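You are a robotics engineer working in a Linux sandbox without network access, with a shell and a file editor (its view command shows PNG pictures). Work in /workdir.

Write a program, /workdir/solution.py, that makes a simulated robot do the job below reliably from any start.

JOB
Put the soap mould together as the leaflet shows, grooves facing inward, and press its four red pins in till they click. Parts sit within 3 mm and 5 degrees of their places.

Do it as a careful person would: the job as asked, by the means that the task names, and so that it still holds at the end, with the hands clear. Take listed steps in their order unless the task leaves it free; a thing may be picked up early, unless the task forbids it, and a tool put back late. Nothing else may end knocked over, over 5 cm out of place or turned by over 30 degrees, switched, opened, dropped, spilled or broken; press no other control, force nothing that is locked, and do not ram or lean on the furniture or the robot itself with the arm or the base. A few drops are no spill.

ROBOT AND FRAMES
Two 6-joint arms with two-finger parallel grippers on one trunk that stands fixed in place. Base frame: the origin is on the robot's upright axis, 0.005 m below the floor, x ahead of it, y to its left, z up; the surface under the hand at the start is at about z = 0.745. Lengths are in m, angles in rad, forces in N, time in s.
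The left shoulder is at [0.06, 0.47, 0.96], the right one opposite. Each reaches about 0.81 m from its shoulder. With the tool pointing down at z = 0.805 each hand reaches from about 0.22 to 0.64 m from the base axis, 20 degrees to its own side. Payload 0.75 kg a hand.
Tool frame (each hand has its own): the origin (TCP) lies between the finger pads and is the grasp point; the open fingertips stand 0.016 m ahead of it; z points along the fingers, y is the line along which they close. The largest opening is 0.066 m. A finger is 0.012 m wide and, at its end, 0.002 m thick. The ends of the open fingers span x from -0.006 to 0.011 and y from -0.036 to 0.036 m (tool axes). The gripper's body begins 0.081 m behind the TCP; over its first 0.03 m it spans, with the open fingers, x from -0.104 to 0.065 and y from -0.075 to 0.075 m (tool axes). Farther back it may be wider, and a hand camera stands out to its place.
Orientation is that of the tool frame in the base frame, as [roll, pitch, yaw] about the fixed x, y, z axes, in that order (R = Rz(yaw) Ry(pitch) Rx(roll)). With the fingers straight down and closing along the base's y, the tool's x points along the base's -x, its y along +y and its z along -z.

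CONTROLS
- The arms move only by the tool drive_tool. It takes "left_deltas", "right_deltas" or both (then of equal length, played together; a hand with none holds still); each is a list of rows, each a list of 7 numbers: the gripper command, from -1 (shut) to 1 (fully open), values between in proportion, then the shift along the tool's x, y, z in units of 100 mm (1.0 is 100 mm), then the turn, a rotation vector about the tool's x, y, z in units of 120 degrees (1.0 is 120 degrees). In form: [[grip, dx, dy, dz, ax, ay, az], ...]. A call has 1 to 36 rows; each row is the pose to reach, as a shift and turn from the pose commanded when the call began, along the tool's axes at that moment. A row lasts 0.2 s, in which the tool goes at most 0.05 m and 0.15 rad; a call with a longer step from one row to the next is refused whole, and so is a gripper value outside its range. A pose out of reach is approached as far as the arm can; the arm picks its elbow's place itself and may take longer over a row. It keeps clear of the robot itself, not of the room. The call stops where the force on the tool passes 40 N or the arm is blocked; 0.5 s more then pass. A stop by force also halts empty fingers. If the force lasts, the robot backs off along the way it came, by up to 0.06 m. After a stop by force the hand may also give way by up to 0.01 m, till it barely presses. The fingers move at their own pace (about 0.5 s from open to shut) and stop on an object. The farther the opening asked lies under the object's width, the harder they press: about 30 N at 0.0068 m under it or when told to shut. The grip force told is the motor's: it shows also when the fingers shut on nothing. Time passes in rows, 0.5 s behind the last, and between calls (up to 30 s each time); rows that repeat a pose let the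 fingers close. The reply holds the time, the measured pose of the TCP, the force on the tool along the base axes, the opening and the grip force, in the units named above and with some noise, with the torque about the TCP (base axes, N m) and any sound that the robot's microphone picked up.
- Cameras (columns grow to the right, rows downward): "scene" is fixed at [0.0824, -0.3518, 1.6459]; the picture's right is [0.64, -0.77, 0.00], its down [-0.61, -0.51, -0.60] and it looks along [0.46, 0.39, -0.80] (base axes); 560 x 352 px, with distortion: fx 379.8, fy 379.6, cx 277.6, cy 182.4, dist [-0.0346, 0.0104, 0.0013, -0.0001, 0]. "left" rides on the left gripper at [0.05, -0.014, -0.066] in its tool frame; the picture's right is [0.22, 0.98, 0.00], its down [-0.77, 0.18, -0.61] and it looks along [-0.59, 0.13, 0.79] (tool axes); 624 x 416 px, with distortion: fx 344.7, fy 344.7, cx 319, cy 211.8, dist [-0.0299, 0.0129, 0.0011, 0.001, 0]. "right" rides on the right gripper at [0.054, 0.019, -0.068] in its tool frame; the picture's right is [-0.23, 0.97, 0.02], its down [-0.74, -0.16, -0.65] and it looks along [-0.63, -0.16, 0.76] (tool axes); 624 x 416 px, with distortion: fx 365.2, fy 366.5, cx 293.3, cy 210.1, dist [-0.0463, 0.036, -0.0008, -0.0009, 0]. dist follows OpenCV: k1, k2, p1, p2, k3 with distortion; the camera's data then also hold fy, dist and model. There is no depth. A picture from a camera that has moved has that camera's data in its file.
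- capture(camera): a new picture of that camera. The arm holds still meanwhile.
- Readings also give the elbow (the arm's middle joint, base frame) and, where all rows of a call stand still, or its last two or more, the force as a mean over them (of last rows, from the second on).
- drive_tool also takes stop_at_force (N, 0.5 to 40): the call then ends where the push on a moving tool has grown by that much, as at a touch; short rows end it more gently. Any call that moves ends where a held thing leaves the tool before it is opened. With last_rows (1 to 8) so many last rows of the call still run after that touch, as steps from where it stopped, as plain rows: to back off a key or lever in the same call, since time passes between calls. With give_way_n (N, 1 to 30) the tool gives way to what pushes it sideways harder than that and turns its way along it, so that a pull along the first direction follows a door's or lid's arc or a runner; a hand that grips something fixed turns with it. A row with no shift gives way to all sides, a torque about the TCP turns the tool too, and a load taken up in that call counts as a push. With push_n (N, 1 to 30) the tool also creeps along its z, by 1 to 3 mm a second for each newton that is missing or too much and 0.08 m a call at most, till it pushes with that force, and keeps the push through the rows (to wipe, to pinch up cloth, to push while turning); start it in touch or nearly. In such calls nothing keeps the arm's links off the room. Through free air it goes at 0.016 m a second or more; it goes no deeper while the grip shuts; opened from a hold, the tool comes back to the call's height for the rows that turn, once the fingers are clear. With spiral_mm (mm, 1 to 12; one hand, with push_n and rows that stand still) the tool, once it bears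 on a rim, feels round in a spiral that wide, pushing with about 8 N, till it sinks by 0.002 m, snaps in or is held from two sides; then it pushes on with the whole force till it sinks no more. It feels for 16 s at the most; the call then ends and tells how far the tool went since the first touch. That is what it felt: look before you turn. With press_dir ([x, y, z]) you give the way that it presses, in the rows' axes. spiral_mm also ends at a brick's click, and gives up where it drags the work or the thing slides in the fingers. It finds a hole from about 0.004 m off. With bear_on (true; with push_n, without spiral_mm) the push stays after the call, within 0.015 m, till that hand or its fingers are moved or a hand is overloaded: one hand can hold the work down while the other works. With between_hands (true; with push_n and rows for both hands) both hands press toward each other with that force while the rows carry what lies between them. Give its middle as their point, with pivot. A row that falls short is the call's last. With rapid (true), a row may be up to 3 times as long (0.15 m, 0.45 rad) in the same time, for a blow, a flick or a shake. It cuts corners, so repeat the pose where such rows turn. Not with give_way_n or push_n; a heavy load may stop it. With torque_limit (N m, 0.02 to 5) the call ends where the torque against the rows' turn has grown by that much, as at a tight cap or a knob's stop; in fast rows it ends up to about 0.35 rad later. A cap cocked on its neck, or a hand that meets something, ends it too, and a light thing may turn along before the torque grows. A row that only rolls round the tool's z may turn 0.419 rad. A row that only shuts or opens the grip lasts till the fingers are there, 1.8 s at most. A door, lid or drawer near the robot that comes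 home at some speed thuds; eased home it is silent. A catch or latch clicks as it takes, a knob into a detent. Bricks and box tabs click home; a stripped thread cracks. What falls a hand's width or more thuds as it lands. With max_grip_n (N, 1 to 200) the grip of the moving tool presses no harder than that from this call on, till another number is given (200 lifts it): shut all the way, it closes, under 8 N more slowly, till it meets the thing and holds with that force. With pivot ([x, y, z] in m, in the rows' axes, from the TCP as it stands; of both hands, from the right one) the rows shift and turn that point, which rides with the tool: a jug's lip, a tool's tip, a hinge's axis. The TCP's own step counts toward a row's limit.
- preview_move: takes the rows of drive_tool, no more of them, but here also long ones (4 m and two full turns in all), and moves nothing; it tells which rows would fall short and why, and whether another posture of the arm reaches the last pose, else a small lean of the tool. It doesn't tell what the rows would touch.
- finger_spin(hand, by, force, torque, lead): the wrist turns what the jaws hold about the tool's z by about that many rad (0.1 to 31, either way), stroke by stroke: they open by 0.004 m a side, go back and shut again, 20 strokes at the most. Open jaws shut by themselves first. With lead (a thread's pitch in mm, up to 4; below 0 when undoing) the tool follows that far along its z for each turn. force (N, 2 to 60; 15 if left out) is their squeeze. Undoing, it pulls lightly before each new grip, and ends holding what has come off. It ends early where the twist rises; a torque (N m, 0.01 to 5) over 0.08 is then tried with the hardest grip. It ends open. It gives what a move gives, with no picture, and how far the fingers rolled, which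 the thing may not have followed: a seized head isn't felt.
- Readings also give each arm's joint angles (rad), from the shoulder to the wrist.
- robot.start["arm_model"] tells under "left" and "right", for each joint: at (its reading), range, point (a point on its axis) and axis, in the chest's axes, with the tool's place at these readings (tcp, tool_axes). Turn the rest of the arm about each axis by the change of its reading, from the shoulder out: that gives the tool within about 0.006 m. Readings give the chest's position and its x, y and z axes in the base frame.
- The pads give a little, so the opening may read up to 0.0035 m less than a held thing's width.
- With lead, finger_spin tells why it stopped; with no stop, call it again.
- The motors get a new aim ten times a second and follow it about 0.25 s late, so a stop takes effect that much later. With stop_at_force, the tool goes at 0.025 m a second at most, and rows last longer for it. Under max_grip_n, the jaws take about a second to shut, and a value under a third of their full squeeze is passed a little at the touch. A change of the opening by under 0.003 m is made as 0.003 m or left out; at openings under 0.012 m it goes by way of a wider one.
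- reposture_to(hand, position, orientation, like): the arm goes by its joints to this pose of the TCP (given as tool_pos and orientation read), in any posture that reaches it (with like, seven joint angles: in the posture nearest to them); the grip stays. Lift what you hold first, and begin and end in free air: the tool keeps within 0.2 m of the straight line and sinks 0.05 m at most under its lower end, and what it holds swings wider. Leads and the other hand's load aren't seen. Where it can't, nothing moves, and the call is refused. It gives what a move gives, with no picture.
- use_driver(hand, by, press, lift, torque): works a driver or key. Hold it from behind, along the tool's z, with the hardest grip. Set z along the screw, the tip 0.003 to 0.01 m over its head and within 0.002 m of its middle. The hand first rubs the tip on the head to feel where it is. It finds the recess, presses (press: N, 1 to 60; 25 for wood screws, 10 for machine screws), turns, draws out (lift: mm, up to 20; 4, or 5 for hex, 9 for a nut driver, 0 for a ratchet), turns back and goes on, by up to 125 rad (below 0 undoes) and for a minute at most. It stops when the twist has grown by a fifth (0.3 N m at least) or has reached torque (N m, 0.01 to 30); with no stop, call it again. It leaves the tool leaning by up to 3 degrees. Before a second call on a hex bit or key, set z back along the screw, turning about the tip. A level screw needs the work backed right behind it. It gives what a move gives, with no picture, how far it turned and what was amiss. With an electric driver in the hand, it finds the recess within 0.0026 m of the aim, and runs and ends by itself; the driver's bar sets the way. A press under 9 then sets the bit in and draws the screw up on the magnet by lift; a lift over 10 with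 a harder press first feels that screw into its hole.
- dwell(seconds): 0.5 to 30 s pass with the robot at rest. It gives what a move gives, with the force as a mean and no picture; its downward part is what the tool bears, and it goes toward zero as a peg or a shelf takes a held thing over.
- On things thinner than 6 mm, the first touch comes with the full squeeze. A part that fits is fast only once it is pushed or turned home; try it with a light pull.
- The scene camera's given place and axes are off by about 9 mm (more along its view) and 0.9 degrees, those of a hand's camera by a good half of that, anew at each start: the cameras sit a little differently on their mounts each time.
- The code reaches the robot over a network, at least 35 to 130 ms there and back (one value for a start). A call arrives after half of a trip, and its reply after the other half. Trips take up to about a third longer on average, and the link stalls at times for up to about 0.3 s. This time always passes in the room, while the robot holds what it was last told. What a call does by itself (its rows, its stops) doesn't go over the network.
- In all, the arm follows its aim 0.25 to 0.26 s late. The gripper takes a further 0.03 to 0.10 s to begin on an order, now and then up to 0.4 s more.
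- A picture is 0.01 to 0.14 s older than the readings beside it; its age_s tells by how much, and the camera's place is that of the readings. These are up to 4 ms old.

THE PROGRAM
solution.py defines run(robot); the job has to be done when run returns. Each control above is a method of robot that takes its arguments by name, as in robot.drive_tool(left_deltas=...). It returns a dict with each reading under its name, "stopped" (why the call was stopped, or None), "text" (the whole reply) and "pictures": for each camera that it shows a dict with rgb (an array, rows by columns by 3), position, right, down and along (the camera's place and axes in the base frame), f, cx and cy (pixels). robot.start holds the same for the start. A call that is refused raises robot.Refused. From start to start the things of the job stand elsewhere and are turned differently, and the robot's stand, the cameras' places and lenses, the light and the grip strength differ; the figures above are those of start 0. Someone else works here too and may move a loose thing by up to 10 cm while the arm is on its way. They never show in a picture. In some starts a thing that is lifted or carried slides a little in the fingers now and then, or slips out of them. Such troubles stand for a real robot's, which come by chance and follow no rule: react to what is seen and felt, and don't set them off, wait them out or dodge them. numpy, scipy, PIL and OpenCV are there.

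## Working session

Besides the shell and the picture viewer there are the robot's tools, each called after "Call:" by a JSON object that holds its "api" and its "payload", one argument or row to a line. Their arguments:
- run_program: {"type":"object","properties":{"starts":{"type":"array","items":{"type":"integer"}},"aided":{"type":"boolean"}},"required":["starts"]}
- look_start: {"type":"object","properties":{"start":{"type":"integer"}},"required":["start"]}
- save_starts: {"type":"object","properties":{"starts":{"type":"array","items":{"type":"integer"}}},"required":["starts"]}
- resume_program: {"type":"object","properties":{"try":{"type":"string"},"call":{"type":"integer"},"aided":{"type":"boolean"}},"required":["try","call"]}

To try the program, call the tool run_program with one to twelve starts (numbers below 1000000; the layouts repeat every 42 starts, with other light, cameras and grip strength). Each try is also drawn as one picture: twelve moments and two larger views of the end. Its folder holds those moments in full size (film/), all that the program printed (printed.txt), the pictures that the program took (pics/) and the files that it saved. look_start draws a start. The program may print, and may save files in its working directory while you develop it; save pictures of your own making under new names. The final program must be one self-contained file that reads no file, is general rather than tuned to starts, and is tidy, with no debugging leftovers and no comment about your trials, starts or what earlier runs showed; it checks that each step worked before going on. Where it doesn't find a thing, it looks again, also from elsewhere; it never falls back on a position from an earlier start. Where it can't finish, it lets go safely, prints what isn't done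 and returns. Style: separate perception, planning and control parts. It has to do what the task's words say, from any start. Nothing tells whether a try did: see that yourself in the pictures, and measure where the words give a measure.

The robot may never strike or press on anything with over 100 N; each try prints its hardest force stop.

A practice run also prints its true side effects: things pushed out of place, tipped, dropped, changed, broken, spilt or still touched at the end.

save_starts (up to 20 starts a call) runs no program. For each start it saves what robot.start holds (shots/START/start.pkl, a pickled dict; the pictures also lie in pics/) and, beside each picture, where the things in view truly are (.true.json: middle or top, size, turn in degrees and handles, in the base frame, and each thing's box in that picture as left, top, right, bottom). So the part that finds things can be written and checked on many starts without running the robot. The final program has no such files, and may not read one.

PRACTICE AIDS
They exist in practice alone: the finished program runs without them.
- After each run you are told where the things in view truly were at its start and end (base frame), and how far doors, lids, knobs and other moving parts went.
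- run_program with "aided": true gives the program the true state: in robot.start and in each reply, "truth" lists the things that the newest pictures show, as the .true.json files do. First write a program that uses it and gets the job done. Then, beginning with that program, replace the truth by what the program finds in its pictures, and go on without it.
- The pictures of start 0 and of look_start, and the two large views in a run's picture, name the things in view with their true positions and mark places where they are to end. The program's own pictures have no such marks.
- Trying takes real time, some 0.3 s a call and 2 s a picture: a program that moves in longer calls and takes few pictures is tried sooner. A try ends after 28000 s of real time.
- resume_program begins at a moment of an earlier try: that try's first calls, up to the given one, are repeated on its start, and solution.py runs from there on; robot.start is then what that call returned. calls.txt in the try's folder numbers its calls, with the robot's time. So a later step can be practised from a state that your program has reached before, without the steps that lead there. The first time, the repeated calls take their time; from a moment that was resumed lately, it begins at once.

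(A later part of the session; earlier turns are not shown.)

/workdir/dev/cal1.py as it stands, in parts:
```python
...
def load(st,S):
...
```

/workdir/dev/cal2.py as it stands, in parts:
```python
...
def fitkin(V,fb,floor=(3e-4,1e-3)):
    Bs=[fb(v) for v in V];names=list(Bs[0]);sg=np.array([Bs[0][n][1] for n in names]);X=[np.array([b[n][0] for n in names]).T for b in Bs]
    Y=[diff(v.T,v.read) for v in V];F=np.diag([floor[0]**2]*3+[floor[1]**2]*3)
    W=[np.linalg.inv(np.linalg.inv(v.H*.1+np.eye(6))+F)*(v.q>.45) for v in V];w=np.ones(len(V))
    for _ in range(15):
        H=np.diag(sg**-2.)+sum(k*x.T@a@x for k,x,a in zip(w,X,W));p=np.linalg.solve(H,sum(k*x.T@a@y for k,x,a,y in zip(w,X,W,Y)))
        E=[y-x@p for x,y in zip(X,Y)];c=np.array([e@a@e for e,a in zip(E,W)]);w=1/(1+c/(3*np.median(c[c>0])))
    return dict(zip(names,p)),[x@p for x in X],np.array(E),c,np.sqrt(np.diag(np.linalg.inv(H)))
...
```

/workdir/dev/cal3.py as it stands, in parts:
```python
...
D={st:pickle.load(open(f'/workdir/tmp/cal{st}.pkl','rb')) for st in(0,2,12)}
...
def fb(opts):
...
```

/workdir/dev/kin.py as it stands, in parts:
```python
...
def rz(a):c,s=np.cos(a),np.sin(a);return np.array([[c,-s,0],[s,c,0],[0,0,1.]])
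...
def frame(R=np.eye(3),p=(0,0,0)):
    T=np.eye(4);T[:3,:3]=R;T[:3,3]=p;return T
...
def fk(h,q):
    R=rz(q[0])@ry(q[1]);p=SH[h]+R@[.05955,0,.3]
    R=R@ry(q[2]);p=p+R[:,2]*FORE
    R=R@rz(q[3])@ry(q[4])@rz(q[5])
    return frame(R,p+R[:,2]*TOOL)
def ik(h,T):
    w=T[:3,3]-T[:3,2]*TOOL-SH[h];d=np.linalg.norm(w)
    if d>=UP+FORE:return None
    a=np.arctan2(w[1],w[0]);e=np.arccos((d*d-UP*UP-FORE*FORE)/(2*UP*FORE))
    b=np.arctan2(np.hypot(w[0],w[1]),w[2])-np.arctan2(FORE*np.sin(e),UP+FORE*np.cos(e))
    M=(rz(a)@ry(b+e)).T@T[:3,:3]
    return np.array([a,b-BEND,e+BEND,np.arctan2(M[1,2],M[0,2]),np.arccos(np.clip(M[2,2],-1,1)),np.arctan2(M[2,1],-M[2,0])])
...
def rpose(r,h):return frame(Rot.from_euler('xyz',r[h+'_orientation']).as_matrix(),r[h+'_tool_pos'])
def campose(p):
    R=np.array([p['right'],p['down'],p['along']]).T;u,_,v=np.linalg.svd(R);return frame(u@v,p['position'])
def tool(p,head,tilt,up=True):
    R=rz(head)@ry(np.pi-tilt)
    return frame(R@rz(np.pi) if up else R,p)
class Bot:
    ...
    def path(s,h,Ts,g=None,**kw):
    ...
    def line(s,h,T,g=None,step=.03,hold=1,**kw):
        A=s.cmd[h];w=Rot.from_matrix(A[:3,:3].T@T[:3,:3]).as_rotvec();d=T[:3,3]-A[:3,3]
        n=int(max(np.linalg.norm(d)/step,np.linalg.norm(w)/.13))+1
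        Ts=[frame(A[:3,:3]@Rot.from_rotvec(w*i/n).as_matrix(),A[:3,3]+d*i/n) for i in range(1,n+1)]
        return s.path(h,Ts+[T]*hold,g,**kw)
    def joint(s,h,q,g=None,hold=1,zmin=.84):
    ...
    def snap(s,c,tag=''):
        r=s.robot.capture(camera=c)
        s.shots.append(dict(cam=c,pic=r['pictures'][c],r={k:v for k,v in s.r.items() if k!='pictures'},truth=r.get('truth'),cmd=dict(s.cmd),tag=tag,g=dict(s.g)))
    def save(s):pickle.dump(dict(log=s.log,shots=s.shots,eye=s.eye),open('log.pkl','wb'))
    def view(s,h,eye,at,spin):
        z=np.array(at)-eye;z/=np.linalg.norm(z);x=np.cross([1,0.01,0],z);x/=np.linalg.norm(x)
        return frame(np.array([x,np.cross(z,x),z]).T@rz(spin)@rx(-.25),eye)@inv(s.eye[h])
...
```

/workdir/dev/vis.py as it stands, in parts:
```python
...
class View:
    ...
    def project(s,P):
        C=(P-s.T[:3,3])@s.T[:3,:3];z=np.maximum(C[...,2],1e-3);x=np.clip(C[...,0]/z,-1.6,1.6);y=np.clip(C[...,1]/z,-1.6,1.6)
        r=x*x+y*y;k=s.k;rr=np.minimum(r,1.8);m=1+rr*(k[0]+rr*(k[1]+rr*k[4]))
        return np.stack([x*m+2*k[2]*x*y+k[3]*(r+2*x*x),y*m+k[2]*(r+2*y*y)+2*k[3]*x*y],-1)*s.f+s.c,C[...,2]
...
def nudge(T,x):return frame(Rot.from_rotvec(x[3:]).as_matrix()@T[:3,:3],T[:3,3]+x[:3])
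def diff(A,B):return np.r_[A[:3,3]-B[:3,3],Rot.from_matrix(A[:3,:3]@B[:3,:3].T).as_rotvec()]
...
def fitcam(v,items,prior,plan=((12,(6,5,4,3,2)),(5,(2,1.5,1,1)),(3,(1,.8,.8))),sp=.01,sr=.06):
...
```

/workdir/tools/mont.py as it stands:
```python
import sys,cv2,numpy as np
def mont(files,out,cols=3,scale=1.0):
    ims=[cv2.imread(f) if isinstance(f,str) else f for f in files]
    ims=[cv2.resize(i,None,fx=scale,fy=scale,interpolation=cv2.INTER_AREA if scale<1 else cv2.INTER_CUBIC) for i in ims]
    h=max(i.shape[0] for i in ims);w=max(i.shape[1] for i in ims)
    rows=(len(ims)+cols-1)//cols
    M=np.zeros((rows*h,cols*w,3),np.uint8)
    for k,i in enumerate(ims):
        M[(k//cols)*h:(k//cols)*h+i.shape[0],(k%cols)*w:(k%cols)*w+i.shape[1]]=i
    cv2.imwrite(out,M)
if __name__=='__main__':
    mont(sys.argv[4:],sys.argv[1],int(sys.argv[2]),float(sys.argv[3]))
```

```bash
cd /workdir; cat > tools/plot.py <<'E'
import cv2,numpy as np
CO=[(200,0,0),(0,0,220),(0,150,0),(0,140,200),(160,0,160),(90,90,90)]
def plot(series,title='',w=600,h=330):
    im=np.full((h,w,3),255,np.uint8);X=np.concatenate([s[0] for s in series]);Y=np.concatenate([s[1] for s in series])
    x0,x1,y0,y1=X.min(),X.max()+1e-9,Y.min(),Y.max()+1e-9
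    P=lambda x,y:(int(50+(x-x0)/(x1-x0)*(w-65)),int(h-20-(y-y0)/(y1-y0)*(h-40)))
    for t in np.linspace(0,1,6):
        x=x0+t*(x1-x0);y=y0+t*(y1-y0);cv2.line(im,P(x,y0),P(x,y1),(225,)*3);cv2.line(im,P(x0,y),P(x1,y),(225,)*3)
        cv2.putText(im,f'{x:.3g}',(P(x,y0)[0]-15,h-5),0,.38,0);cv2.putText(im,f'{y:.3g}',(2,P(x0,y)[1]),0,.38,0)
    for s,c in zip(series,CO*9):
        p=np.array([P(*a) for a in zip(*s)]);cv2.polylines(im,[p],False,c,1,16)
        for a in p:cv2.circle(im,tuple(map(int,a)),2,c,-1)
    cv2.putText(im,title,(60,14),0,.5,0);return im
E
cat > dev/step1.py <<'E'
from cal3 import *
from plot import plot
L=pickle.load(open('/workdir/runs/006_start0/log.pkl','rb'));h='left'
S=[s for s in L['shots'] if s['tag'] in('ramp','dwell')]
C=np.array([ik(h,s['cmd'][h]) for s in S]);Q=np.array([ik(h,rpose(s['r'],h)) for s in S]);q0=C[0]-.003
mont([plot([((C-q0)[:,i]*1e3,(Q-q0)[:,i]*1e3)],f'joint {i}') for i in range(6)],'/workdir/tmp/m.png',3)
print((Q-q0)[-18:].T*1e3)
for s in L['shots']:
    if s['tag'] in('jump','dither'):print(s['tag'],(ik(h,s['cmd'][h])-q0)*1e3,(ik(h,rpose(s['r'],h))-ik(h,s['cmd'][h]))*1e3)
print([round(l['dt'],2) for l in L['log'][3:10]],np.diff([l['r']['time'] for l in L['log'][3:10]]))
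G,items,V=D[0];V=[v for v in V if v.h==h];p,*_=fitkin(V,fb('base'));out=[]
for s in S:
    v=View(s['pic'],campose(s['pic']),V[0].mask);v.read=v.T.copy();v.h=h;v.qj=ik(h,rpose(s['r'],h));B=fb('base')(v);T0=nudge(v.read,sum(B[k][0]*p[k] for k in p));v.T=T0;fitcam(v,items,T0,sp=.001,sr=.002)
    out.append(np.r_[(v.T@[0,0,.1,1])[:3],(T0@[0,0,.1,1])[:3]])
out=np.array(out)*1e3;out-=np.tile(out[-18,:3],2);print(out[-18:].T);print(np.std(out[:,:3]-out[:,3:],axis=0))
E
export OPENBLAS_NUM_THREADS=1; cd dev; python3 step1.py
```

```text
[[11.06 10.67 11.62 13.57 14.6  14.6  14.67 14.67 15.56 15.56 15.32 16.34 16.34 16.73 16.73 16.73 16.73 16.73]
 [13.8  14.03 13.77 20.21 19.84 19.84 21.82 21.82 21.92 21.92 21.38 21.97 21.97 21.03 21.03 21.03 21.03 21.03]
 [10.26  9.38 13.54 15.8  16.52 16.52 12.57 12.57 15.7  15.7  17.9  17.69 17.69 22.08 22.08 22.08 22.08 22.08]
 [11.58 14.31 12.54 11.88 11.82 11.82 14.63 14.63 13.19 13.19 17.15 19.24 19.24 20.29 20.29 20.29 20.29 20.29]
 [21.1  21.83 19.18 29.46 28.67 28.67 28.26 28.26 26.12 26.12 30.39 27.06 27.06 23.75 23.75 23.75 23.75 23.75]
 [17.81 15.53 19.22 22.66 22.05 22.05 23.71 23.71 26.84 26.84 21.54 24.73 24.73 22.6  22.6  22.6  22.6  22.6 ]]
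jump [ 30.  30.  30. -30. -30. -30.] [-6.37 -6.8  -3.91 -3.43  6.25  7.48]
dither [-0.  0.  0. -0.  0.  0.] [-2.39 12.75 -5.4   0.31  3.45 -4.3 ]
jump [-30. -30. -30.  30.  30.  30.] [ 5.52 25.66  3.26 -8.65  9.38 -5.33]
dither [-0.  0.  0. -0.  0.  0.] [-0.47  7.71 -6.25 -1.52  6.18 -0.26]
jump [30. 30. 30. 30. 30. 30.] [-4.42 -5.31 -4.8  -9.79 -2.68 -3.59]
dither [-0.  0.  0. -0.  0.  0.] [-1.76 13.25 -9.56 -0.16 13.66 -3.61]
jump [ 30.  30. -30.  30.  30. -30.] [-2.06 -4.51  6.92 -7.99  8.57  6.07]
dither [-0.  0.  0. -0.  0.  0.] [-1.29 13.04 -8.13  0.95  6.98 -4.94]
jump [-30.  30.  30. -30.  30.  30.] [ -1.71  -0.36 -21.41   8.84   5.37 -19.53]
dither [-0.  0.  0. -0.  0.  0.] [-2.22 18.54 -8.77 -0.1   7.78 -4.45]
jump [ 30. -30. -30.  30. -30.  30.] [-1.2  30.18 -4.76 -5.3  14.74 -5.94]
dither [-0.  0.  0. -0.  0.  0.] [-3.18  9.46 -1.72  0.09  3.37 -2.15]
[0.52, 0.53, 0.52, 0.55, 0.53, 0.51, 0.53] [0.8 0.9 0.8 0.9 0.8 0.9]
[[ 0.   -0.21 -0.49 -2.68 -2.45 -2.39 -1.67 -1.66 -1.63 -1.64 -2.87 -2.01 -2.   -2.07 -2.08 -2.07 -2.08 -2.09]
 [ 0.    0.16  1.03  2.61  3.07  3.16  3.04  3.04  3.78  3.78  4.58  5.24  5.23  5.85  5.84  5.86  5.86  5.87]
 [ 0.   -0.25 -1.33 -5.7  -5.75 -5.74 -5.74 -5.73 -6.72 -6.71 -7.55 -7.98 -7.98 -8.92 -8.92 -8.93 -8.93 -8.95]
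 [-0.09 -0.11 -0.27 -2.75 -2.38 -2.37 -1.5  -1.5  -1.47 -1.47 -2.94 -1.86 -1.86 -2.17 -2.17 -2.17 -2.17 -2.17]
 [ 0.15  0.14  1.01  2.75  3.24  3.25  3.11  3.11  3.68  3.68  5.04  5.19  5.19  5.84  5.84  5.84  5.84  5.84]
 [-0.05 -0.15 -1.23 -5.91 -5.81 -5.91 -5.8  -5.8  -6.71 -6.71 -7.68 -7.93 -7.93 -9.13 -9.13 -9.13 -9.13 -9.13]]
[0.34 0.32 0.4 ]
```

View /workdir/tmp/m.png

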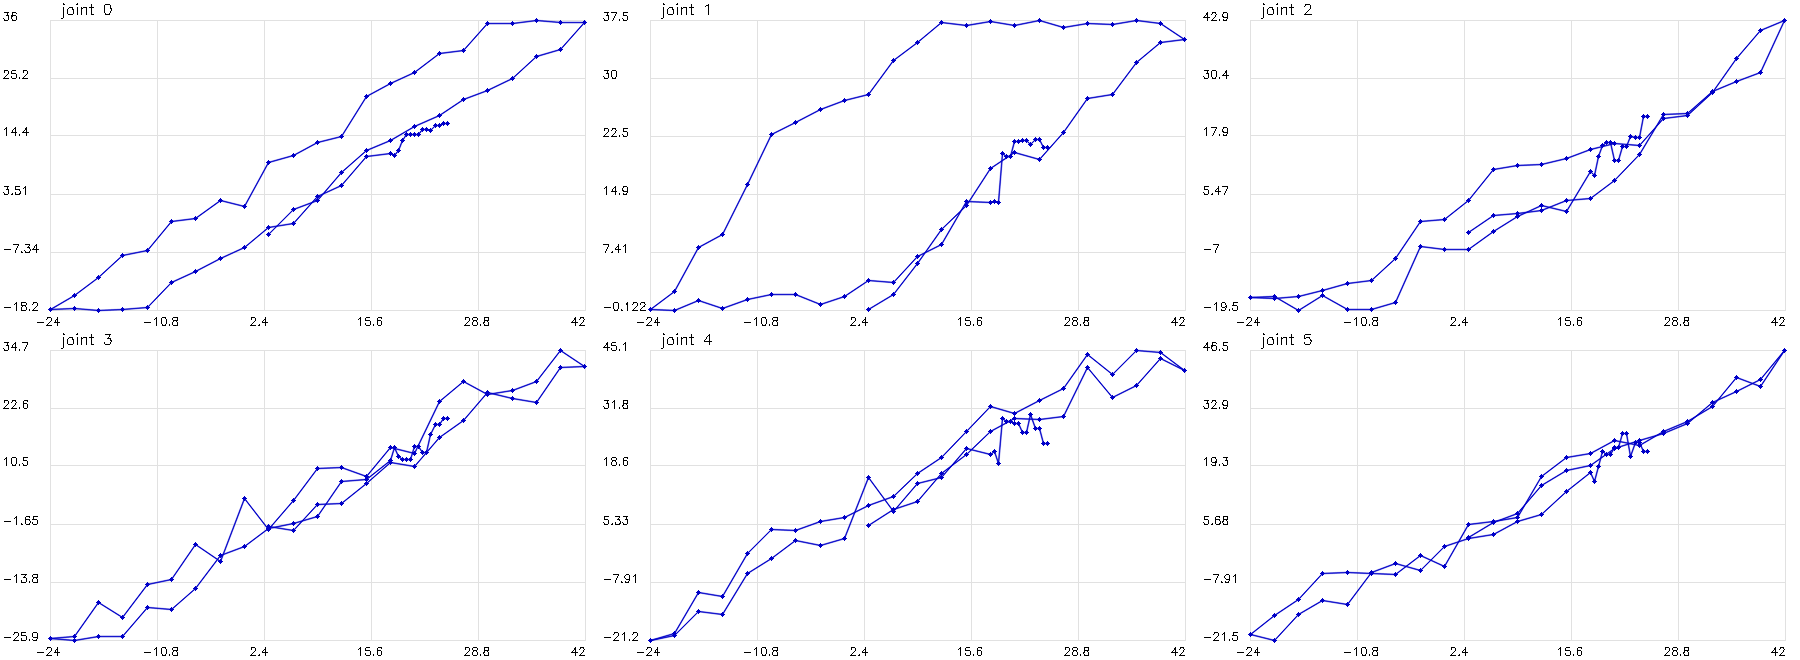

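```bash
cd /workdir; cat > dev/step2.py <<'E'
from cal3 import *
from plot import plot
L=pickle.load(open('/workdir/runs/006_start0/log.pkl','rb'));h='left'
S=[s for s in L['shots'] if s['tag'] in('ramp','dwell')]
def jr(r,h):
    a=np.array(r[h+'_joint angles'])[[0,1,3,4,5,6]];return a*([-1,1,1,-1,1,-1] if h=='left' else 1)
C=np.array([ik(h,s['cmd'][h]) for s in S]);Q=np.array([ik(h,rpose(s['r'],h)) for s in S]);q0=C[0]-.003
J=np.array([jr(s['r'],h) for s in S])
print('ik-joint',(Q-J).mean(0)*1e3,(Q-J).std(0)*1e3)
E=np.array([diff(inv(rpose(s['r'],h))@campose(s['pic']),L['eye'][h]) for s in S]);print('cam vs pose',E.mean(0)*1e3,E.std(0)*1e3)
E=np.array([diff(inv(fk(h,j))@campose(s['pic']),L['eye'][h]) for s,j in zip(S,J)]);print('cam vs joints',E.mean(0)*1e3,E.std(0)*1e3)
E=np.array([diff(fk(h,j),rpose(s['r'],h)) for s,j in zip(S,J)]);print('pose vs joints',E.mean(0)*1e3,E.std(0)*1e3)
print((J-q0)[-18:].T*1e3)
mont([plot([((C-q0)[:,i]*1e3,(J-q0)[:,i]*1e3)],f'joint {i}') for i in range(6)],'/workdir/tmp/m.png',3)
G,items,V=D[0];V=[v for v in V if v.h==h];p,*_=fitkin(V,fb('base'));out=[]
for s,j in zip(S,J):
    v=View(s['pic'],campose(s['pic']),V[0].mask);v.read=v.T.copy();v.h=h;v.qj=ik(h,rpose(s['r'],h));B=fb('base')(v);d=sum(B[k][0]*p[k] for k in p);T0=nudge(v.read,d);v.T=T0;fitcam(v,items,T0,sp=.003,sr=.01)
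    out.append(np.r_[diff(v.T,T0),diff(v.T,nudge(fk(h,j)@L['eye'][h],d))])
print('true cam vs read cam, vs joints',np.std(out,axis=0)*1e3)
E
export OPENBLAS_NUM_THREADS=1; cd dev; python3 step2.py
```

```text
ik-joint [ 0.1  -0.09 -0.08  1.13  0.43 -1.43] [0.63 0.75 1.48 1.07 1.44 1.16]
cam vs pose [-0.03 -0.03 -0.05 -0.6  -1.16 -0.91] [0.21 0.15 0.22 1.08 0.84 0.68]
cam vs joints [-0.17 -0.09 -0.08 -0.65 -2.05 -1.69] [0.4  0.25 0.43 1.14 0.93 0.87]
pose vs joints [-0.02 -0.19  0.03 -0.91 -0.45 -0.59] [0.27 0.34 0.43 0.89 1.03 1.04]
[[10.16 10.16 12.16 14.16 14.16 14.16 14.16 14.16 16.16 16.16 16.16 16.16 16.16 16.16 16.16 16.16 16.16 16.16]
 [14.38 14.38 14.38 21.38 21.38 21.38 21.38 21.38 21.38 21.38 21.38 21.38 21.38 21.38 21.38 21.38 21.38 21.38]
 [ 9.71 10.71 12.71 14.71 14.71 14.71 14.71 14.71 17.71 17.71 17.71 17.71 17.71 19.71 19.71 19.71 19.71 19.71]
 [12.21 12.21 12.21 12.21 12.21 12.21 12.21 12.21 12.21 12.21 14.21 19.21 19.21 19.21 19.21 19.21 19.21 19.21]
 [20.67 20.67 18.67 29.67 29.67 29.67 25.67 25.67 24.67 24.67 31.67 27.67 27.67 24.67 24.67 24.67 24.67 24.67]
 [18.93 18.93 20.93 21.93 21.93 21.93 25.93 25.93 28.93 28.93 25.93 23.93 23.93 23.93 23.93 23.93 23.93 23.93]]
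true cam vs read cam, vs joints [0.25 0.24 0.42 1.23 1.21 1.   0.32 0.27 0.47 0.97 1.01 0.83]
```

View /workdir/tmp/m.png

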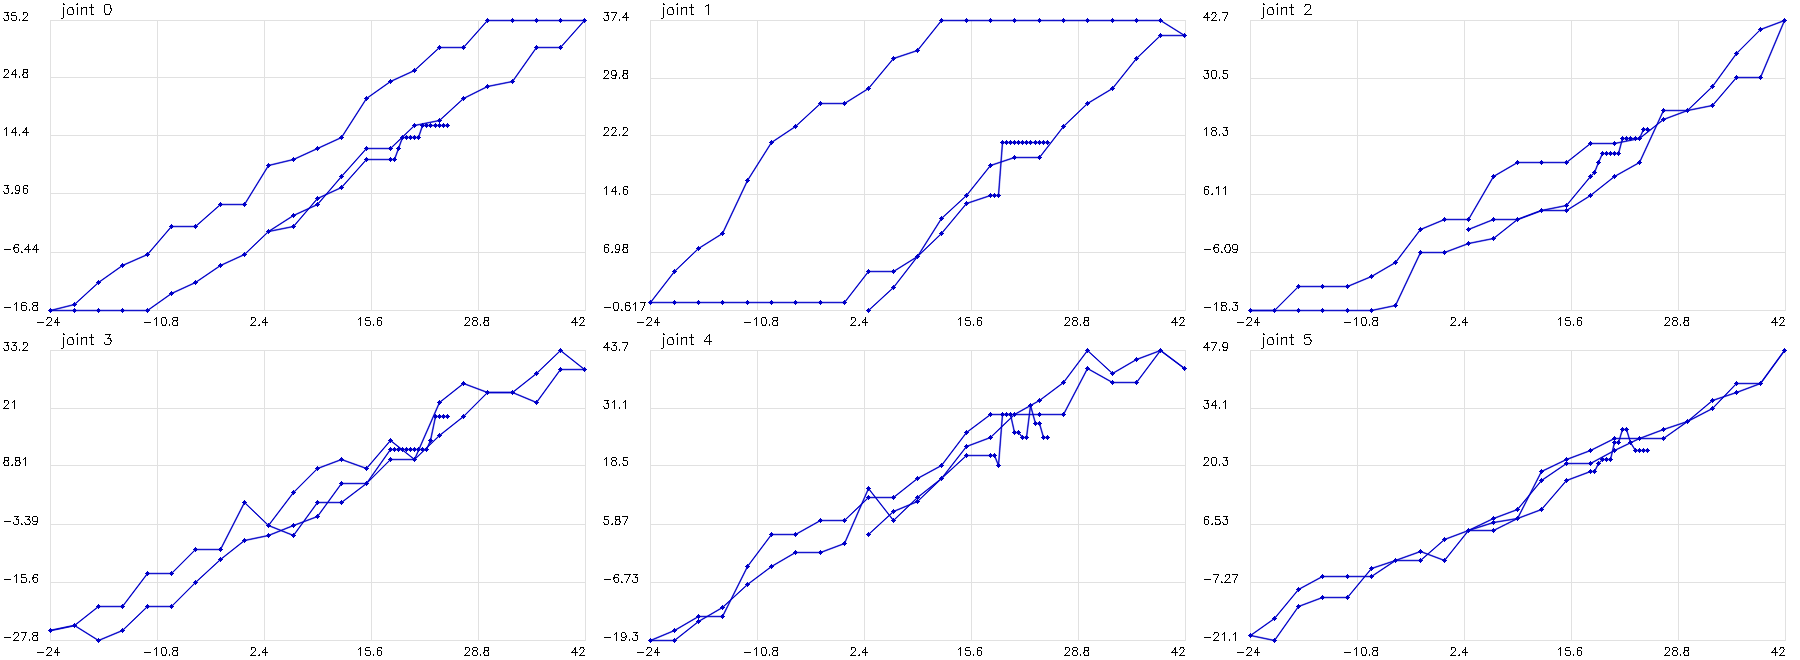

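```bash
cd /workdir; cat > dev/step3.py <<'E'
import sys;sys.path[:0]=['/workdir/dev','/workdir/tools']
from kin import *
from plot import plot
from mont import mont
np.set_printoptions(linewidth=200,suppress=True,precision=2)
L=pickle.load(open('/workdir/runs/006_start0/log.pkl','rb'));h='left'
S=[s for s in L['shots'] if s['tag'] in('ramp',)]
def jr(r,h):
    a=np.array(r[h+'_joint angles'])[[0,1,3,4,5,6]];return a*([-1,1,1,-1,1,-1] if h=='left' else 1)
J=np.array([jr(s['r'],h) for s in S]);q0=ik(h,S[0]['cmd'][h])-.003
def rnd(T,x,a=.01,p=.001):
    e=Rot.from_matrix(T[:3,:3]).as_euler('xyz')+x[3:];return frame(Rot.from_euler('xyz',np.round(e/a)*a).as_matrix(),np.round((T[:3,3]+x[:3])/p)*p)
def play(C,J):
    ds=np.arange(0,.02,.0005)[:,None];q=np.tile(C[0],(len(ds),1))-ds;O=[]
    for c in C:q=np.clip(q,c-ds,c+ds);O.append(q)
    E=(np.array(O)-J[:,None]).std(0);return E.min(0)*1e3,ds[E.argmin(0),0]*1e3
print('none',play(np.array([ik(h,s['cmd'][h]) for s in S]),J))
rng=np.random.default_rng(0)
for a,p in((.01,.001),(.01,1e-6),(.01,.002),(np.radians(.5),.001)):
    best=(9e9,np.zeros(6))
    for k in range(250):
        x=best[1]+rng.normal(size=6)*([.0003]*3+[.001]*3)*(k>0)*(rng.random(6)<.4)
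        C=np.array([ik(h,rnd(s['cmd'][h],x,a,p)) for s in S]);e,d=play(C,J)
        if e.sum()<best[0]:best=(e.sum(),x,e,d,C)
    print(a,p,best[1]*1e3,best[2],best[3])
    if (a,p)==(.01,.001):mont([plot([((best[4]-q0)[:,i]*1e3,(J-q0)[:,i]*1e3)],f'joint {i}') for i in range(6)],'/workdir/tmp/m.png',3)
E
export OPENBLAS_NUM_THREADS=1; cd dev; python3 step3.py
```

```text
none (array([1.36, 1.98, 3.24, 2.44, 3.14, 2.47]), array([ 6. , 14.5,  3.5,  2.5,  2. ,  0.5]))
0.01 0.001 [ 0.09  0.11 -0.45  0.78 -1.13  2.24] [1.85 1.73 3.02 2.77 3.92 3.95] [ 6.  15.5  5.   5.5  4.   3. ]
0.01 1e-06 [ 0.56 -0.77 -2.23 -2.74  1.33  1.46] [1.47 1.94 3.78 2.59 3.59 3.9 ] [ 6.  15.   4.5  4.5  4.5  3.5]
0.01 0.002 [-0.84 -0.78  1.32  2.77  0.96  0.37] [1.77 2.34 3.46 2.44 4.   3.96] [ 6.  14.5  6.5  4.5  6.   3.5]
0.008726646259971648 0.001 [ 1.2   0.71  0.98  0.03  2.28 -4.35] [1.59 2.6  3.35 2.85 3.85 3.45] [ 6.  15.   5.   4.   4.5  2.5]
```

```bash
cd /workdir; cat > solution.py <<'E'
import sys;sys.path[:0]=['/workdir/dev','/workdir/tools']
from kin import *
def run(robot):
    b=Bot(robot)
    try:go(robot,b)
    finally:b.save()
def go(robot,b):
    h='left'
    b.joint('right',ik('right',tool([.33,-.47,.98],0,0,False)))
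    q0=ik(h,tool([.5,.08,.88],-np.pi/2,.6,True))
    b.joint(h,q0,hold=2)
    def step(T,tag,**kw):
        b.path(h,T,**kw);b.log[-1]['tag']=tag
    for k in range(16):step([fk(h,q0+.03*(-1)**k)]*2,'ab')
    for k in range(8):step([b.cmd[h]],'zero')
    for k in range(24):step([frame(p=[0,0,-.0002])@b.cmd[h]],'z')
    for k in range(24):step([b.cmd[h]@frame(rz(.001))],'roll')
    for k in range(12):step([b.cmd[h]@frame(rz(.02))],'roll2')
    for k in range(16):step([frame(p=[0,0,-.002])@b.cmd[h]],'z2')
    for k in range(16):step([frame(p=[0,0,-.002])@b.cmd[h]],'z2stop',stop_at_force=30)
    for k in range(10):step([fk(h,q0+.03*(-1)**k*(1-2*.6**i)) for i in range(14)],'abslow')
E
cat > dev/step4.py <<'E'
import sys;sys.path[:0]=['/workdir/dev','/workdir/tools']
from kin import *
np.set_printoptions(linewidth=220,suppress=True,precision=1)
L=pickle.load(open(sys.argv[1]+'/log.pkl','rb'));h='left'
def jr(r,h):
    a=np.array(r[h+'_joint angles'])[[0,1,3,4,5,6]];return a*([-1,1,1,-1,1,-1] if h=='left' else 1)
tags=list(dict.fromkeys(l['tag'] for l in L['log'] if 'tag' in l))
for t in tags:
    S=[l for l in L['log'] if l.get('tag')==t];print(t)
    E=np.array([jr(l['r'],h)-ik(h,(l if t not in('z','roll') else S[0])['cmd']) for l in S])
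    if t.startswith('ab'):E=np.r_[E[::2],E[1::2]]
    print(np.round(E.T*1e3).astype(int))
E
```

```text
(no output)
```

Call:
{"api": "run_program", "payload": {
  "starts": [0],
  "aided": true
}}

```text
start 0: the program crashed; ended at 8 s after 6 calls; force stops 0; side effects: none; picture: runs/007_start0/film.png
truly, at the start (base frame, m): long mould wall middle [0.535, 0.209, 0.766], turned 4.0 degrees; short mould wall middle [0.575, 0.333, 0.766], turned -30.0 degrees; long mould wall middle [0.544, 0.25, 0.766], turned 1.0 degrees; short mould wall middle [0.667, 0.45, 0.766], turned -165.0 degrees; long divider middle [0.552, -0.195, 0.772], turned 165.0 degrees; long divider middle [0.544, -0.223, 0.772], turned 165.0 degrees; short divider middle [0.536, -0.251, 0.772], turned 165.0 degrees; short divider middle [0.529, -0.278, 0.772], turned 165.0 degrees; short divider middle [0.521, -0.306, 0.772], turned 165.0 degrees; short divider middle [0.514, -0.334, 0.772], turned 165.0 degrees; locking pin middle [0.361, 0.232, 0.752], turned -144.0 degrees; locking pin middle [0.392, -0.185, 0.752], turned 157.0 degrees; locking pin middle [0.387, -0.024, 0.752], turned 135.0 degrees; locking pin middle [0.393, -0.276, 0.752], turned -155.0 degrees; pin block middle [0.356, 0.028, 0.761], turned -96.0 degrees; mould base middle [0.535, 0.008, 0.756], turned -92.0 degrees
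truly, at the end (base frame, m): long mould wall middle [0.535, 0.209, 0.766], turned 4.0 degrees; short mould wall middle [0.575, 0.333, 0.766], turned -30.0 degrees; long mould wall middle [0.544, 0.25, 0.766], turned 1.0 degrees; short mould wall middle [0.667, 0.45, 0.766], turned -165.0 degrees; long divider middle [0.552, -0.195, 0.772], turned 165.0 degrees; long divider middle [0.544, -0.223, 0.772], turned 165.0 degrees; short divider middle [0.536, -0.251, 0.772], turned 165.0 degrees; short divider middle [0.529, -0.278, 0.772], turned 165.0 degrees; short divider middle [0.521, -0.306, 0.772], turned 165.0 degrees; short divider middle [0.514, -0.334, 0.772], turned 165.0 degrees; locking pin middle [0.361, 0.232, 0.752], turned -144.0 degrees; locking pin middle [0.392, -0.185, 0.752], turned 157.0 degrees; locking pin middle [0.387, -0.024, 0.752], turned 135.0 degrees; locking pin middle [0.393, -0.276, 0.752], turned -155.0 degrees; mould base middle [0.535, 0.008, 0.756], turned -92.0 degrees; pin block middle [0.356, 0.028, 0.761], turned -96.0 degrees
Traceback (most recent call last):
  File "solution.py", line 5, in run
    try:go(robot,b)
        ~~^^^^^^^^^
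  File "solution.py", line 14, in go
    for k in range(16):step([fk(h,q0+.03*(-1)**k)]*2,'ab')
                       ~~~~^^^^^^^^^^^^^^^^^^^^^^^^^^^^^^^
  File "solution.py", line 13, in step
    b.path(h,T,**kw);b.log[-1]['tag']=tag
    ~~~~~~^^^^^^^^^^
  File "/workdir/dev/kin.py", line 41, in path
    t=time.time();s.r=s.robot.drive_tool(**{h+'_deltas':rows},**kw);s.cmd[h]=T
                      ~~~~~~~~~~~~~~~~~~^^^^^^^^^^^^^^^^^^^^^^^^^^^
Refused: row 1 steps farther than a row can; nothing moved
```

```bash
cd /workdir; python3 dev/step4.py $(ls -d runs/* | tail -1)
```

```text
ab
[[ -2]
 [ -1]
 [ -8]
 [-14]
 [ -1]
 [  0]]
```

```bash
cd /workdir; sed -i 's/q0+.03\*/q0+np.array([.015,.025,-.025,.015,-.015,.015])*/' solution.py
```

```text
(no output)
```

Call:
{"api": "run_program", "payload": {
  "starts": [0],
  "aided": true
}}

```text
start 0: the program crashed; ended at 101 s after 121 calls; force stops 0; side effects: none; picture: runs/008_start0/film.png
truly, at the start (base frame, m): long mould wall middle [0.535, 0.209, 0.766], turned 4.0 degrees; short mould wall middle [0.575, 0.333, 0.766], turned -30.0 degrees; long mould wall middle [0.544, 0.25, 0.766], turned 1.0 degrees; short mould wall middle [0.667, 0.45, 0.766], turned -165.0 degrees; long divider middle [0.552, -0.195, 0.772], turned 165.0 degrees; long divider middle [0.544, -0.223, 0.772], turned 165.0 degrees; short divider middle [0.536, -0.251, 0.772], turned 165.0 degrees; short divider middle [0.529, -0.278, 0.772], turned 165.0 degrees; short divider middle [0.521, -0.306, 0.772], turned 165.0 degrees; short divider middle [0.514, -0.334, 0.772], turned 165.0 degrees; locking pin middle [0.361, 0.232, 0.752], turned -144.0 degrees; locking pin middle [0.392, -0.185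, 0.752], turned 157.0 degrees; locking pin middle [0.387, -0.024, 0.752], turned 135.0 degrees; locking pin middle [0.393, -0.276, 0.752], turned -155.0 degrees; pin block middle [0.356, 0.028, 0.761], turned -96.0 degrees; mould base middle [0.535, 0.008, 0.756], turned -92.0 degrees
truly, at the end (base frame, m): long mould wall middle [0.535, 0.209, 0.766], turned 4.0 degrees; short mould wall middle [0.575, 0.333, 0.766], turned -30.0 degrees; long mould wall middle [0.544, 0.25, 0.766], turned 1.0 degrees; short mould wall middle [0.667, 0.45, 0.766], turned -165.0 degrees; long divider middle [0.552, -0.195, 0.772], turned 165.0 degrees; long divider middle [0.544, -0.223, 0.772], turned 165.0 degrees; short divider middle [0.536, -0.251, 0.772], turned 165.0 degrees; short divider middle [0.529, -0.278, 0.772], turned 165.0 degrees; short divider middle [0.521, -0.306, 0.772], turned 165.0 degrees; short divider middle [0.514, -0.334, 0.772], turned 165.0 degrees; locking pin middle [0.361, 0.232, 0.752], turned -144.0 degrees; locking pin middle [0.392, -0.185, 0.752], turned 157.0 degrees; locking pin middle [0.387, -0.024, 0.752], turned 135.0 degrees; locking pin middle [0.393, -0.276, 0.752], turned -155.0 degrees; mould base middle [0.535, 0.008, 0.756], turned -92.0 degrees; pin block middle [0.356, 0.028, 0.761], turned -96.0 degrees
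Traceback (most recent call last):
  File "solution.py", line 5, in run
    try:go(robot,b)
        ~~^^^^^^^^^
  File "solution.py", line 21, in go
    for k in range(10):step([fk(h,q0+np.array([.015,.025,-.025,.015,-.015,.015])*(-1)**k*(1-2*.6**i)) for i in range(14)],'abslow')
                       ~~~~^^^^^^^^^^^^^^^^^^^^^^^^^^^^^^^^^^^^^^^^^^^^^^^^^^^^^^^^^^^^^^^^^^^^^^^^^^^^^^^^^^^^^^^^^^^^^^^^^^^^^^^^
  File "solution.py", line 13, in step
    b.path(h,T,**kw);b.log[-1]['tag']=tag
    ~~~~~~^^^^^^^^^^
  File "/workdir/dev/kin.py", line 41, in path
    t=time.time();s.r=s.robot.drive_tool(**{h+'_deltas':rows},**kw);s.cmd[h]=T
                      ~~~~~~~~~~~~~~~~~~^^^^^^^^^^^^^^^^^^^^^^^^^^^
Refused: row 1 steps farther than a row can; nothing moved
```

```bash
cd /workdir; python3 dev/step4.py $(ls -d runs/* | tail -1)
```

```text
ab
[[ -3   1   1  -1  -3  -5  -5  -1   5   5   3   3   3   1  -1  -2]
 [ -1   1   3  -1  -6  -3  -4  -6  25  28  23  19  16  21  16  23]
 [  5   1  -2  -9   5   7  10  15  -7 -16  -7 -10  -2   0   5  -5]
 [ -9  -6 -11   0  -4  -4  -4 -14  -7  -2  -2  -2  -4  -4  -4  -4]
 [  7   7  12  17  12   9   7   7  -2   8   8   8   1  -4  -4   0]
 [ -1  -4  -1 -11  -4  -6  -8   6  14  12   7   5   8  14   7   1]]
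zero
[[-2 -2 -2 -2 -2 -2 -2 -2]
 [23 23 23 23 23 23 23 23]
 [-5 -5 -5 -5 -5 -5 -5 -5]
 [-4 -4 -4 -4 -4 -4 -4 -4]
 [ 1  1  1  1  1  1  1  1]
 [ 1  1  1  1  1  1  1  1]]
z
[[-2 -2 -2 -2 -2 -2 -2 -2 -2 -2 -2 -2 -2 -2 -2 -2 -2 -2 -2 -2 -2 -2 -2 -2]
 [22 22 22 22 22 22 22 22 22 22 22 22 22 22 22 22 22 22 22 22 22 22 22 22]
 [-6 -6 -6 -4 -4 -4 -6 -4 -4 -4 -4 -4 -4 -4 -6 -6 -6 -4 -4 -4 -4 -4 -6 -6]
 [-4 -4 -4 -4 -4 -4 -5 -5 -5 -5 -5 -5 -5 -5 -5 -5 -5 -7 -7 -7 -7 -7 -7 -7]
 [ 1  1  1  1  1  1  1  1  1  1  1  1  1  1  0  0  0  0  0  0  0  0 -4 -4]
 [ 1  1  1  1  1  1  1  1  1  1  1  1  1  1  3  3  3  5  5  5  5  5  7  7]]
roll
[[ -2  -2  -2  -2  -2  -2  -2  -2  -2  -2  -2  -2  -2  -2  -2  -2  -2  -2  -2  -2  -2  -2  -2  -2]
 [ 16  16  16  16  16  16  16  16  16  16  16  16  16  16  16  16  16  16  16  16  16  16  16  16]
 [-11 -11 -11 -11 -11 -11 -11 -11 -11 -11 -11 -11 -11  -9  -9  -9  -9  -8  -8  -8  -8  -8  -8  -8]
 [ -2  -2  -2  -2  -2  -2  -2  -2  -2  -2  -2  -2  -2  -2  -2  -2  -2  -2  -2  -2  -2  -2  -2  -2]
 [  5   5   5   5   5   5   5   5   5   5   5   5   5   5   5   5   5   5   5   5   5   5   5   9]
 [ -2  -2  -2  -2  -2  -2   5   5   5   5   5   5   5  10  10  10  13  13  13  13  13  13  22  22]]
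roll2
[[ -2  -2  -2  -2  -2  -2  -2  -2  -2  -2  -2  -2]
 [ 16  16  16  16  16  16  16  16  16  16  16  16]
 [ -8  -8  -6  -6  -6  -6  -6  -6  -6  -6  -8  -8]
 [ -2  -2  -2  -4  -4  -2  -2  -2  -4  -4  -4  -4]
 [  2  -2   7   7   7   7   3   3   3   3   3   0]
 [ -7  -2 -10  -8  -8  -9  -8  -9  -8  -4  -3  -2]]
z2
[[ -2  -2  -2  -2  -2  -2  -2  -2  -2  -2  -2  -2  -2  -2  -2  -2]
 [ 14  11   8   5   2  -1  -1  -3   0  -3  -1  -2  -3  -2   0  -1]
 [ -8 -10  -8  -7  -9  -9 -10  -9 -11 -11 -10  -9 -10 -12 -13 -14]
 [ -2  -2  -1  -3  -2  -2  -2  -2  -3  -3  -2  -1  -1  -1  -1   0]
 [  0   3   3   1   1   2   2   2   2   3   3   3   4   3   4   3]
 [ -4  -4  -4  -2  -6  -4  -6  -2  -4  -3  -4  -5  -4  -3  -4  -6]]
z2stop
[[ -2  -2  -2  -2  -2  -2  -2  -2  -2  -2  -2  -2  -2  -2  -2  -2]
 [ -3  -4  -6  -6  -5  -6  -4  -1  -2  -3  -2  -1  -2  -3  -4  -3]
 [-12 -11  -7  -8  -9  -7  -8  -9 -10 -11 -12 -13 -13 -14 -13 -13]
 [ -1  -1  -2  -2  -1  -2  -2  -2   0   0   0   1   2   0   0   0]
 [  4   5   4   5   5   3   3   7   6   6   8   6   5   5   4   6]
 [ -5  -5  -3  -5  -5  -4  -3  -6  -5  -8  -7  -8 -10  -8  -6  -8]]
```

```bash
cd /workdir
cat > solution.py <<'E'
import sys;sys.path[:0]=['/workdir/dev','/workdir/tools']
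from kin import *
def run(robot):
    b=Bot(robot)
    try:go(robot,b)
    finally:b.save()
def jr(r,h):
    a=np.array(r[h+'_joint angles'])[[0,1,3,4,5,6]];return a*([-1,1,1,-1,1,-1] if h=='left' else 1)
def go(robot,b):
    np.set_printoptions(linewidth=220,suppress=True,precision=1)
    h='left'
    b.joint(h,ik(h,tool([.38,.17,.90],0,0,False)))
    best=[]
    for sp in np.arange(0,6.28,.1):
        q=ik('right',b.view('right',np.array([.38,-.15,1.0]),np.array([.38,.17,1.0]),sp))
        if q is not None and abs(q[3])<2 and q[4]>.3:best.append((abs(q[5]+q[3])+.1*abs(q[3]),tuple(q)))
    q=np.array(min(best)[1]);print(q);b.joint('right',q,hold=2)
    for hd in(0,np.pi/2,0,-np.pi/2,-np.pi):
        for g in (1,-1):
            b.joint(h,ik(h,tool([.38,.17,.87],hd,0,False)),hold=4,g=g);b.snap('right','grip')
    b.snap('scene')
    for tilt,up,x in((.6,True,.6),(1.25,False,.70)):
        b.joint(h,ik(h,tool([x,.56,.9],-.3 if up else .14,tilt,up)))
        b.line(h,frame(p=[0,0,-.06])@b.cmd[h])
        for k in range(16):
            b.line(h,frame(p=[0,0,-.008])@b.cmd[h],hold=0);r=b.r
            print(round(b.cmd[h][2,3],3),r['left_tool_pos'],r['left_ft_force'],r['left_wrist_torque'],(jr(r,h)-ik(h,b.cmd[h]))*1e3)
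            if r['stopped'] or abs(r['left_ft_force'][2])>20:break
        b.snap('scene');b.snap('left')
        b.line(h,frame(p=[0,0,.15])@b.cmd[h])
E
sed -i 's/tool(\[x,.56,.9\],-.3 if up else .14,tilt,up)/tool([x,-.56,.9],.3 if up else -.14,tilt,up)/; s/^    for tilt,up,x in/    h="right";b.joint(h,ik(h,tool([.4,-.47,.98],0,0,False)),g=-1)\n    for tilt,up,x in/; s/r\[.left_\([a-z_]*\).\]/r["right_\1"]/g' solution.py
```

```text
(no output)
```

Call:
{"api": "run_program", "payload": {
  "starts": [0],
  "aided": true
}}

```text
start 0: the program ran to its end; ended at 75 s after 60 calls; force stops 0; side effects: none; picture: runs/009_start0/film.png
truly, at the start (base frame, m): long mould wall middle [0.535, 0.209, 0.766], turned 4.0 degrees; short mould wall middle [0.575, 0.333, 0.766], turned -30.0 degrees; long mould wall middle [0.544, 0.25, 0.766], turned 1.0 degrees; short mould wall middle [0.667, 0.45, 0.766], turned -165.0 degrees; long divider middle [0.552, -0.195, 0.772], turned 165.0 degrees; long divider middle [0.544, -0.223, 0.772], turned 165.0 degrees; short divider middle [0.536, -0.251, 0.772], turned 165.0 degrees; short divider middle [0.529, -0.278, 0.772], turned 165.0 degrees; short divider middle [0.521, -0.306, 0.772], turned 165.0 degrees; short divider middle [0.514, -0.334, 0.772], turned 165.0 degrees; locking pin middle [0.361, 0.232, 0.752], turned -144.0 degrees; locking pin middle [0.392, -0.185, 0.752], turned 157.0 degrees; locking pin middle [0.387, -0.024, 0.752], turned 135.0 degrees; locking pin middle [0.393, -0.276, 0.752], turned -155.0 degrees; pin block middle [0.356, 0.028, 0.761], turned -96.0 degrees; mould base middle [0.535, 0.008, 0.756], turned -92.0 degrees
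truly, at the end (base frame, m): long mould wall middle [0.535, 0.209, 0.766], turned 4.0 degrees; short mould wall middle [0.575, 0.333, 0.766], turned -30.0 degrees; long mould wall middle [0.544, 0.25, 0.766], turned 1.0 degrees; short mould wall middle [0.667, 0.45, 0.766], turned -165.0 degrees; long divider middle [0.552, -0.195, 0.772], turned 165.0 degrees; long divider middle [0.544, -0.223, 0.772], turned 165.0 degrees; short divider middle [0.536, -0.251, 0.772], turned 165.0 degrees; short divider middle [0.529, -0.278, 0.772], turned 165.0 degrees; short divider middle [0.521, -0.306, 0.772], turned 165.0 degrees; short divider middle [0.514, -0.334, 0.772], turned 165.0 degrees; locking pin middle [0.361, 0.232, 0.752], turned -144.0 degrees; locking pin middle [0.392, -0.185, 0.752], turned 157.0 degrees; locking pin middle [0.387, -0.024, 0.752], turned 135.0 degrees; locking pin middle [0.393, -0.276, 0.752], turned -155.0 degrees; pin block middle [0.356, 0.028, 0.761], turned -96.0 degrees; mould base middle [0.535, 0.008, 0.756], turned -92.0 degrees
-0.5556, 0.8051] [-1.9, 0.5, 3.2] [0.06, 0.09, 0.01] [ 2.   7.6 -2.9 21.8 12.5 -4.1]
0.8 [0.6006, -0.5559, 0.7986] [0.1, -0.2, 2.5] [0.06, 0.06, 0.04] [ 2.   6.2 -3.7 23.  11.3 -7.4]
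0.792 [0.6004, -0.5561, 0.7906] [0.5, 0.1, 2.4] [0.08, 0.1, 0.05] [ 2.   5.5 -3.8 21.1 12.5 -4.6]
0.784 [0.5999, -0.556, 0.7821] [-2.3, -0.7, 3.6] [0.04, 0.05, 0.02] [ 2.   7.4 -3.2 17.1 12.1  1.2]
0.776 [0.6002, -0.5558, 0.7753] [-0.8, 0.2, 3.8] [0.06, 0.07, 0.02] [ 2.   2.9 -1.9 18.2 13.1 -0.1]
0.768 [0.6002, -0.5557, 0.7675] [0.8, -0.3, 2.7] [0.04, 0.05, 0.03] [ 2.   3.2  0.2 20.3 10.4 -2.5]
0.76 [0.5994, -0.5554, 0.7609] [-7.2, 0.3, 8.2] [0.1, 0.11, 0.06] [ 2.  -1.9  2.9 18.5 13.  -1.1]
0.752 [0.6007, -0.5558, 0.7601] [-12.6, 0.9, 17.9] [0.12, 0.17, 0.04] [ -0.  -16.2   6.3  22.9  21.1  -5. ]
0.744 [0.6019, -0.556, 0.7598] [-22.2, 1.2, 28.2] [0.21, 0.22, 0.19] [ -1.  -31.9   8.5  22.7  29.4  -4.3]
NOTE 29 None ['right hand out of reach, approached as far as the arm can: row 23 (row 23: joint 6 at its end (1 is at the shoulder); short by 0.008 m and 0.07 rad)']
0.832 [0.6984, -0.5663, 0.8301] [-6.7, 1.0, 4.5] [0.02, 0.16, -0.02] [ 24.6  -0.1  -6.7 218.8 -14.2 -76.1]
0.824 [0.6992, -0.5661, 0.8223] [-7.0, 0.5, 4.1] [0.0, 0.12, -0.01] [ 24.6   1.8 -10.6 217.8 -17.2 -76.1]
0.816 [0.699, -0.5636, 0.8144] [-7.9, -0.8, 3.6] [0.07, 0.1, -0.01] [ 31.6  -0.6  -6.8 231.9 -15.8 -83.1]
0.808 [0.699, -0.5642, 0.8066] [-7.7, 0.2, 4.6] [0.07, 0.11, -0.01] [ 31.6  -0.2  -8.3 234.9 -15.9 -85.1]
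0.8 [0.6996, -0.5615, 0.7994] [-7.6, 0.1, 3.5] [0.02, 0.14, 0.05] [ 36.6  -2.1  -7.  234.9 -16.5 -85.1]
0.792 [0.6995, -0.5619, 0.7922] [-6.8, 0.7, 4.3] [0.03, 0.16, -0.03] [ 36.6  -4.2  -7.  234.9 -18.7 -85.2]
0.784 [0.6993, -0.5605, 0.7837] [-6.5, 0.0, 4.8] [0.0, 0.19, -0.02] [ 40.6  -2.5  -6.3 234.9 -16.3 -83.2]
0.776 [0.6999, -0.5601, 0.7762] [-8.1, 1.2, 5.0] [-0.05, 0.14, 0.05] [ 40.6  -5.1  -7.9 232.9 -18.4 -81.2]
NOTE 39 None ['right hand out of reach, approached as far as the arm can: row 1 (row 1: joint 6 at its end (1 is at the shoulder); short by 0.008 m and 0.017 rad)']
0.768 [0.7, -0.5601, 0.7762] [-7.4, 0.4, 4.5] [-0.02, 0.14, 0.02] [ 40.6 -24.9   3.3 232.9 -29.1 -81.2]
0.76 [0.7038, -0.5607, 0.7777] [-10.3, 1.1, 12.2] [0.32, 1.09, 0.15] [ 40.6 -36.9  -0.8 232.9 -27.1 -76.2]
0.752 [0.7066, -0.5612, 0.7792] [-13.6, 1.1, 18.8] [0.64, 1.95, 0.27] [ 41.6 -50.2  -2.1 231.9 -20.7 -73.2]
0.744 [0.7098, -0.5615, 0.7804] [-18.0, 0.7, 26.0] [0.92, 2.72, 0.5] [ 41.6 -62.6  -2.7 233.  -17.7 -73.2]
```

```bash
cd /workdir; cat > dev/grip1.py <<'E'
from cal3 import *
L=pickle.load(open('/workdir/runs/009_start0/log.pkl','rb'))
f=lambda v:{k:x for k,x in fb('base')(v).items() if k[0]!='g'}
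P={h:fitkin([v for v in D[0][2] if v.h==h],f,(1.5e-4,5e-4))[0] for h in SH}
def true(h,r):
    p=P[h];q=ik(h,rpose(r,h))+[p[f'o{i}'] for i in range(6)]
    B=frame(p=SH[h]+[p[f'bp{i}'] for i in range(3)])@frame(Rot.from_rotvec([p['br0'],p['br1'],0]).as_matrix())@frame(p=-SH[h]);return B@fk(h,q)
eye=lambda h:nudge(L['eye'][h],np.array([P[h][k] for k in'ep0 ep1 ep2 er0 er1 er2'.split()]))
ims=[]
for i,s in enumerate([s for s in L['shots'] if s['tag']=='grip']):
    if i in(4,5,8,1):continue
    v=View(s['pic'],true('right',s['r'])@eye('right'));T=true('left',s['r'])
    ax=0 if abs(T[1,1])>.7 else 1
    a,z=np.meshgrid(np.arange(-120,120,.4),np.arange(-220,30,.4));X=np.zeros(a.shape+(3,));X[...,ax]=a/1e3;X[...,2]=z/1e3
    uv=v.project(X@T[:3,:3].T+T[:3,3])[0].astype(np.float32);im=cv2.remap(v.rgb[:,:,::-1].copy(),uv,None,cv2.INTER_CUBIC);im=(255*(im/255)**.6).astype(np.uint8)
    for k in range(0,250,20):
        im[int(k/.4),::3]=(0,255,255);cv2.putText(im,str(k-220),(2,int(k/.4)+10),0,.4,(0,255,255))
        if k<240:im[::3,int(k/.4)]=(0,255,255);cv2.putText(im,str(k-120),(int(k/.4),620),0,.4,(0,255,255))
    cv2.putText(im,'xy'[ax]+str(np.round((inv(T)@v.T)[:3,3],2)),(200,20),0,.6,(0,255,255));ims.append(im)
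mont(ims,'/workdir/tmp/m.png',3)
E
export OPENBLAS_NUM_THREADS=1; cd dev; python3 grip1.py
```

```text
(no output)
```

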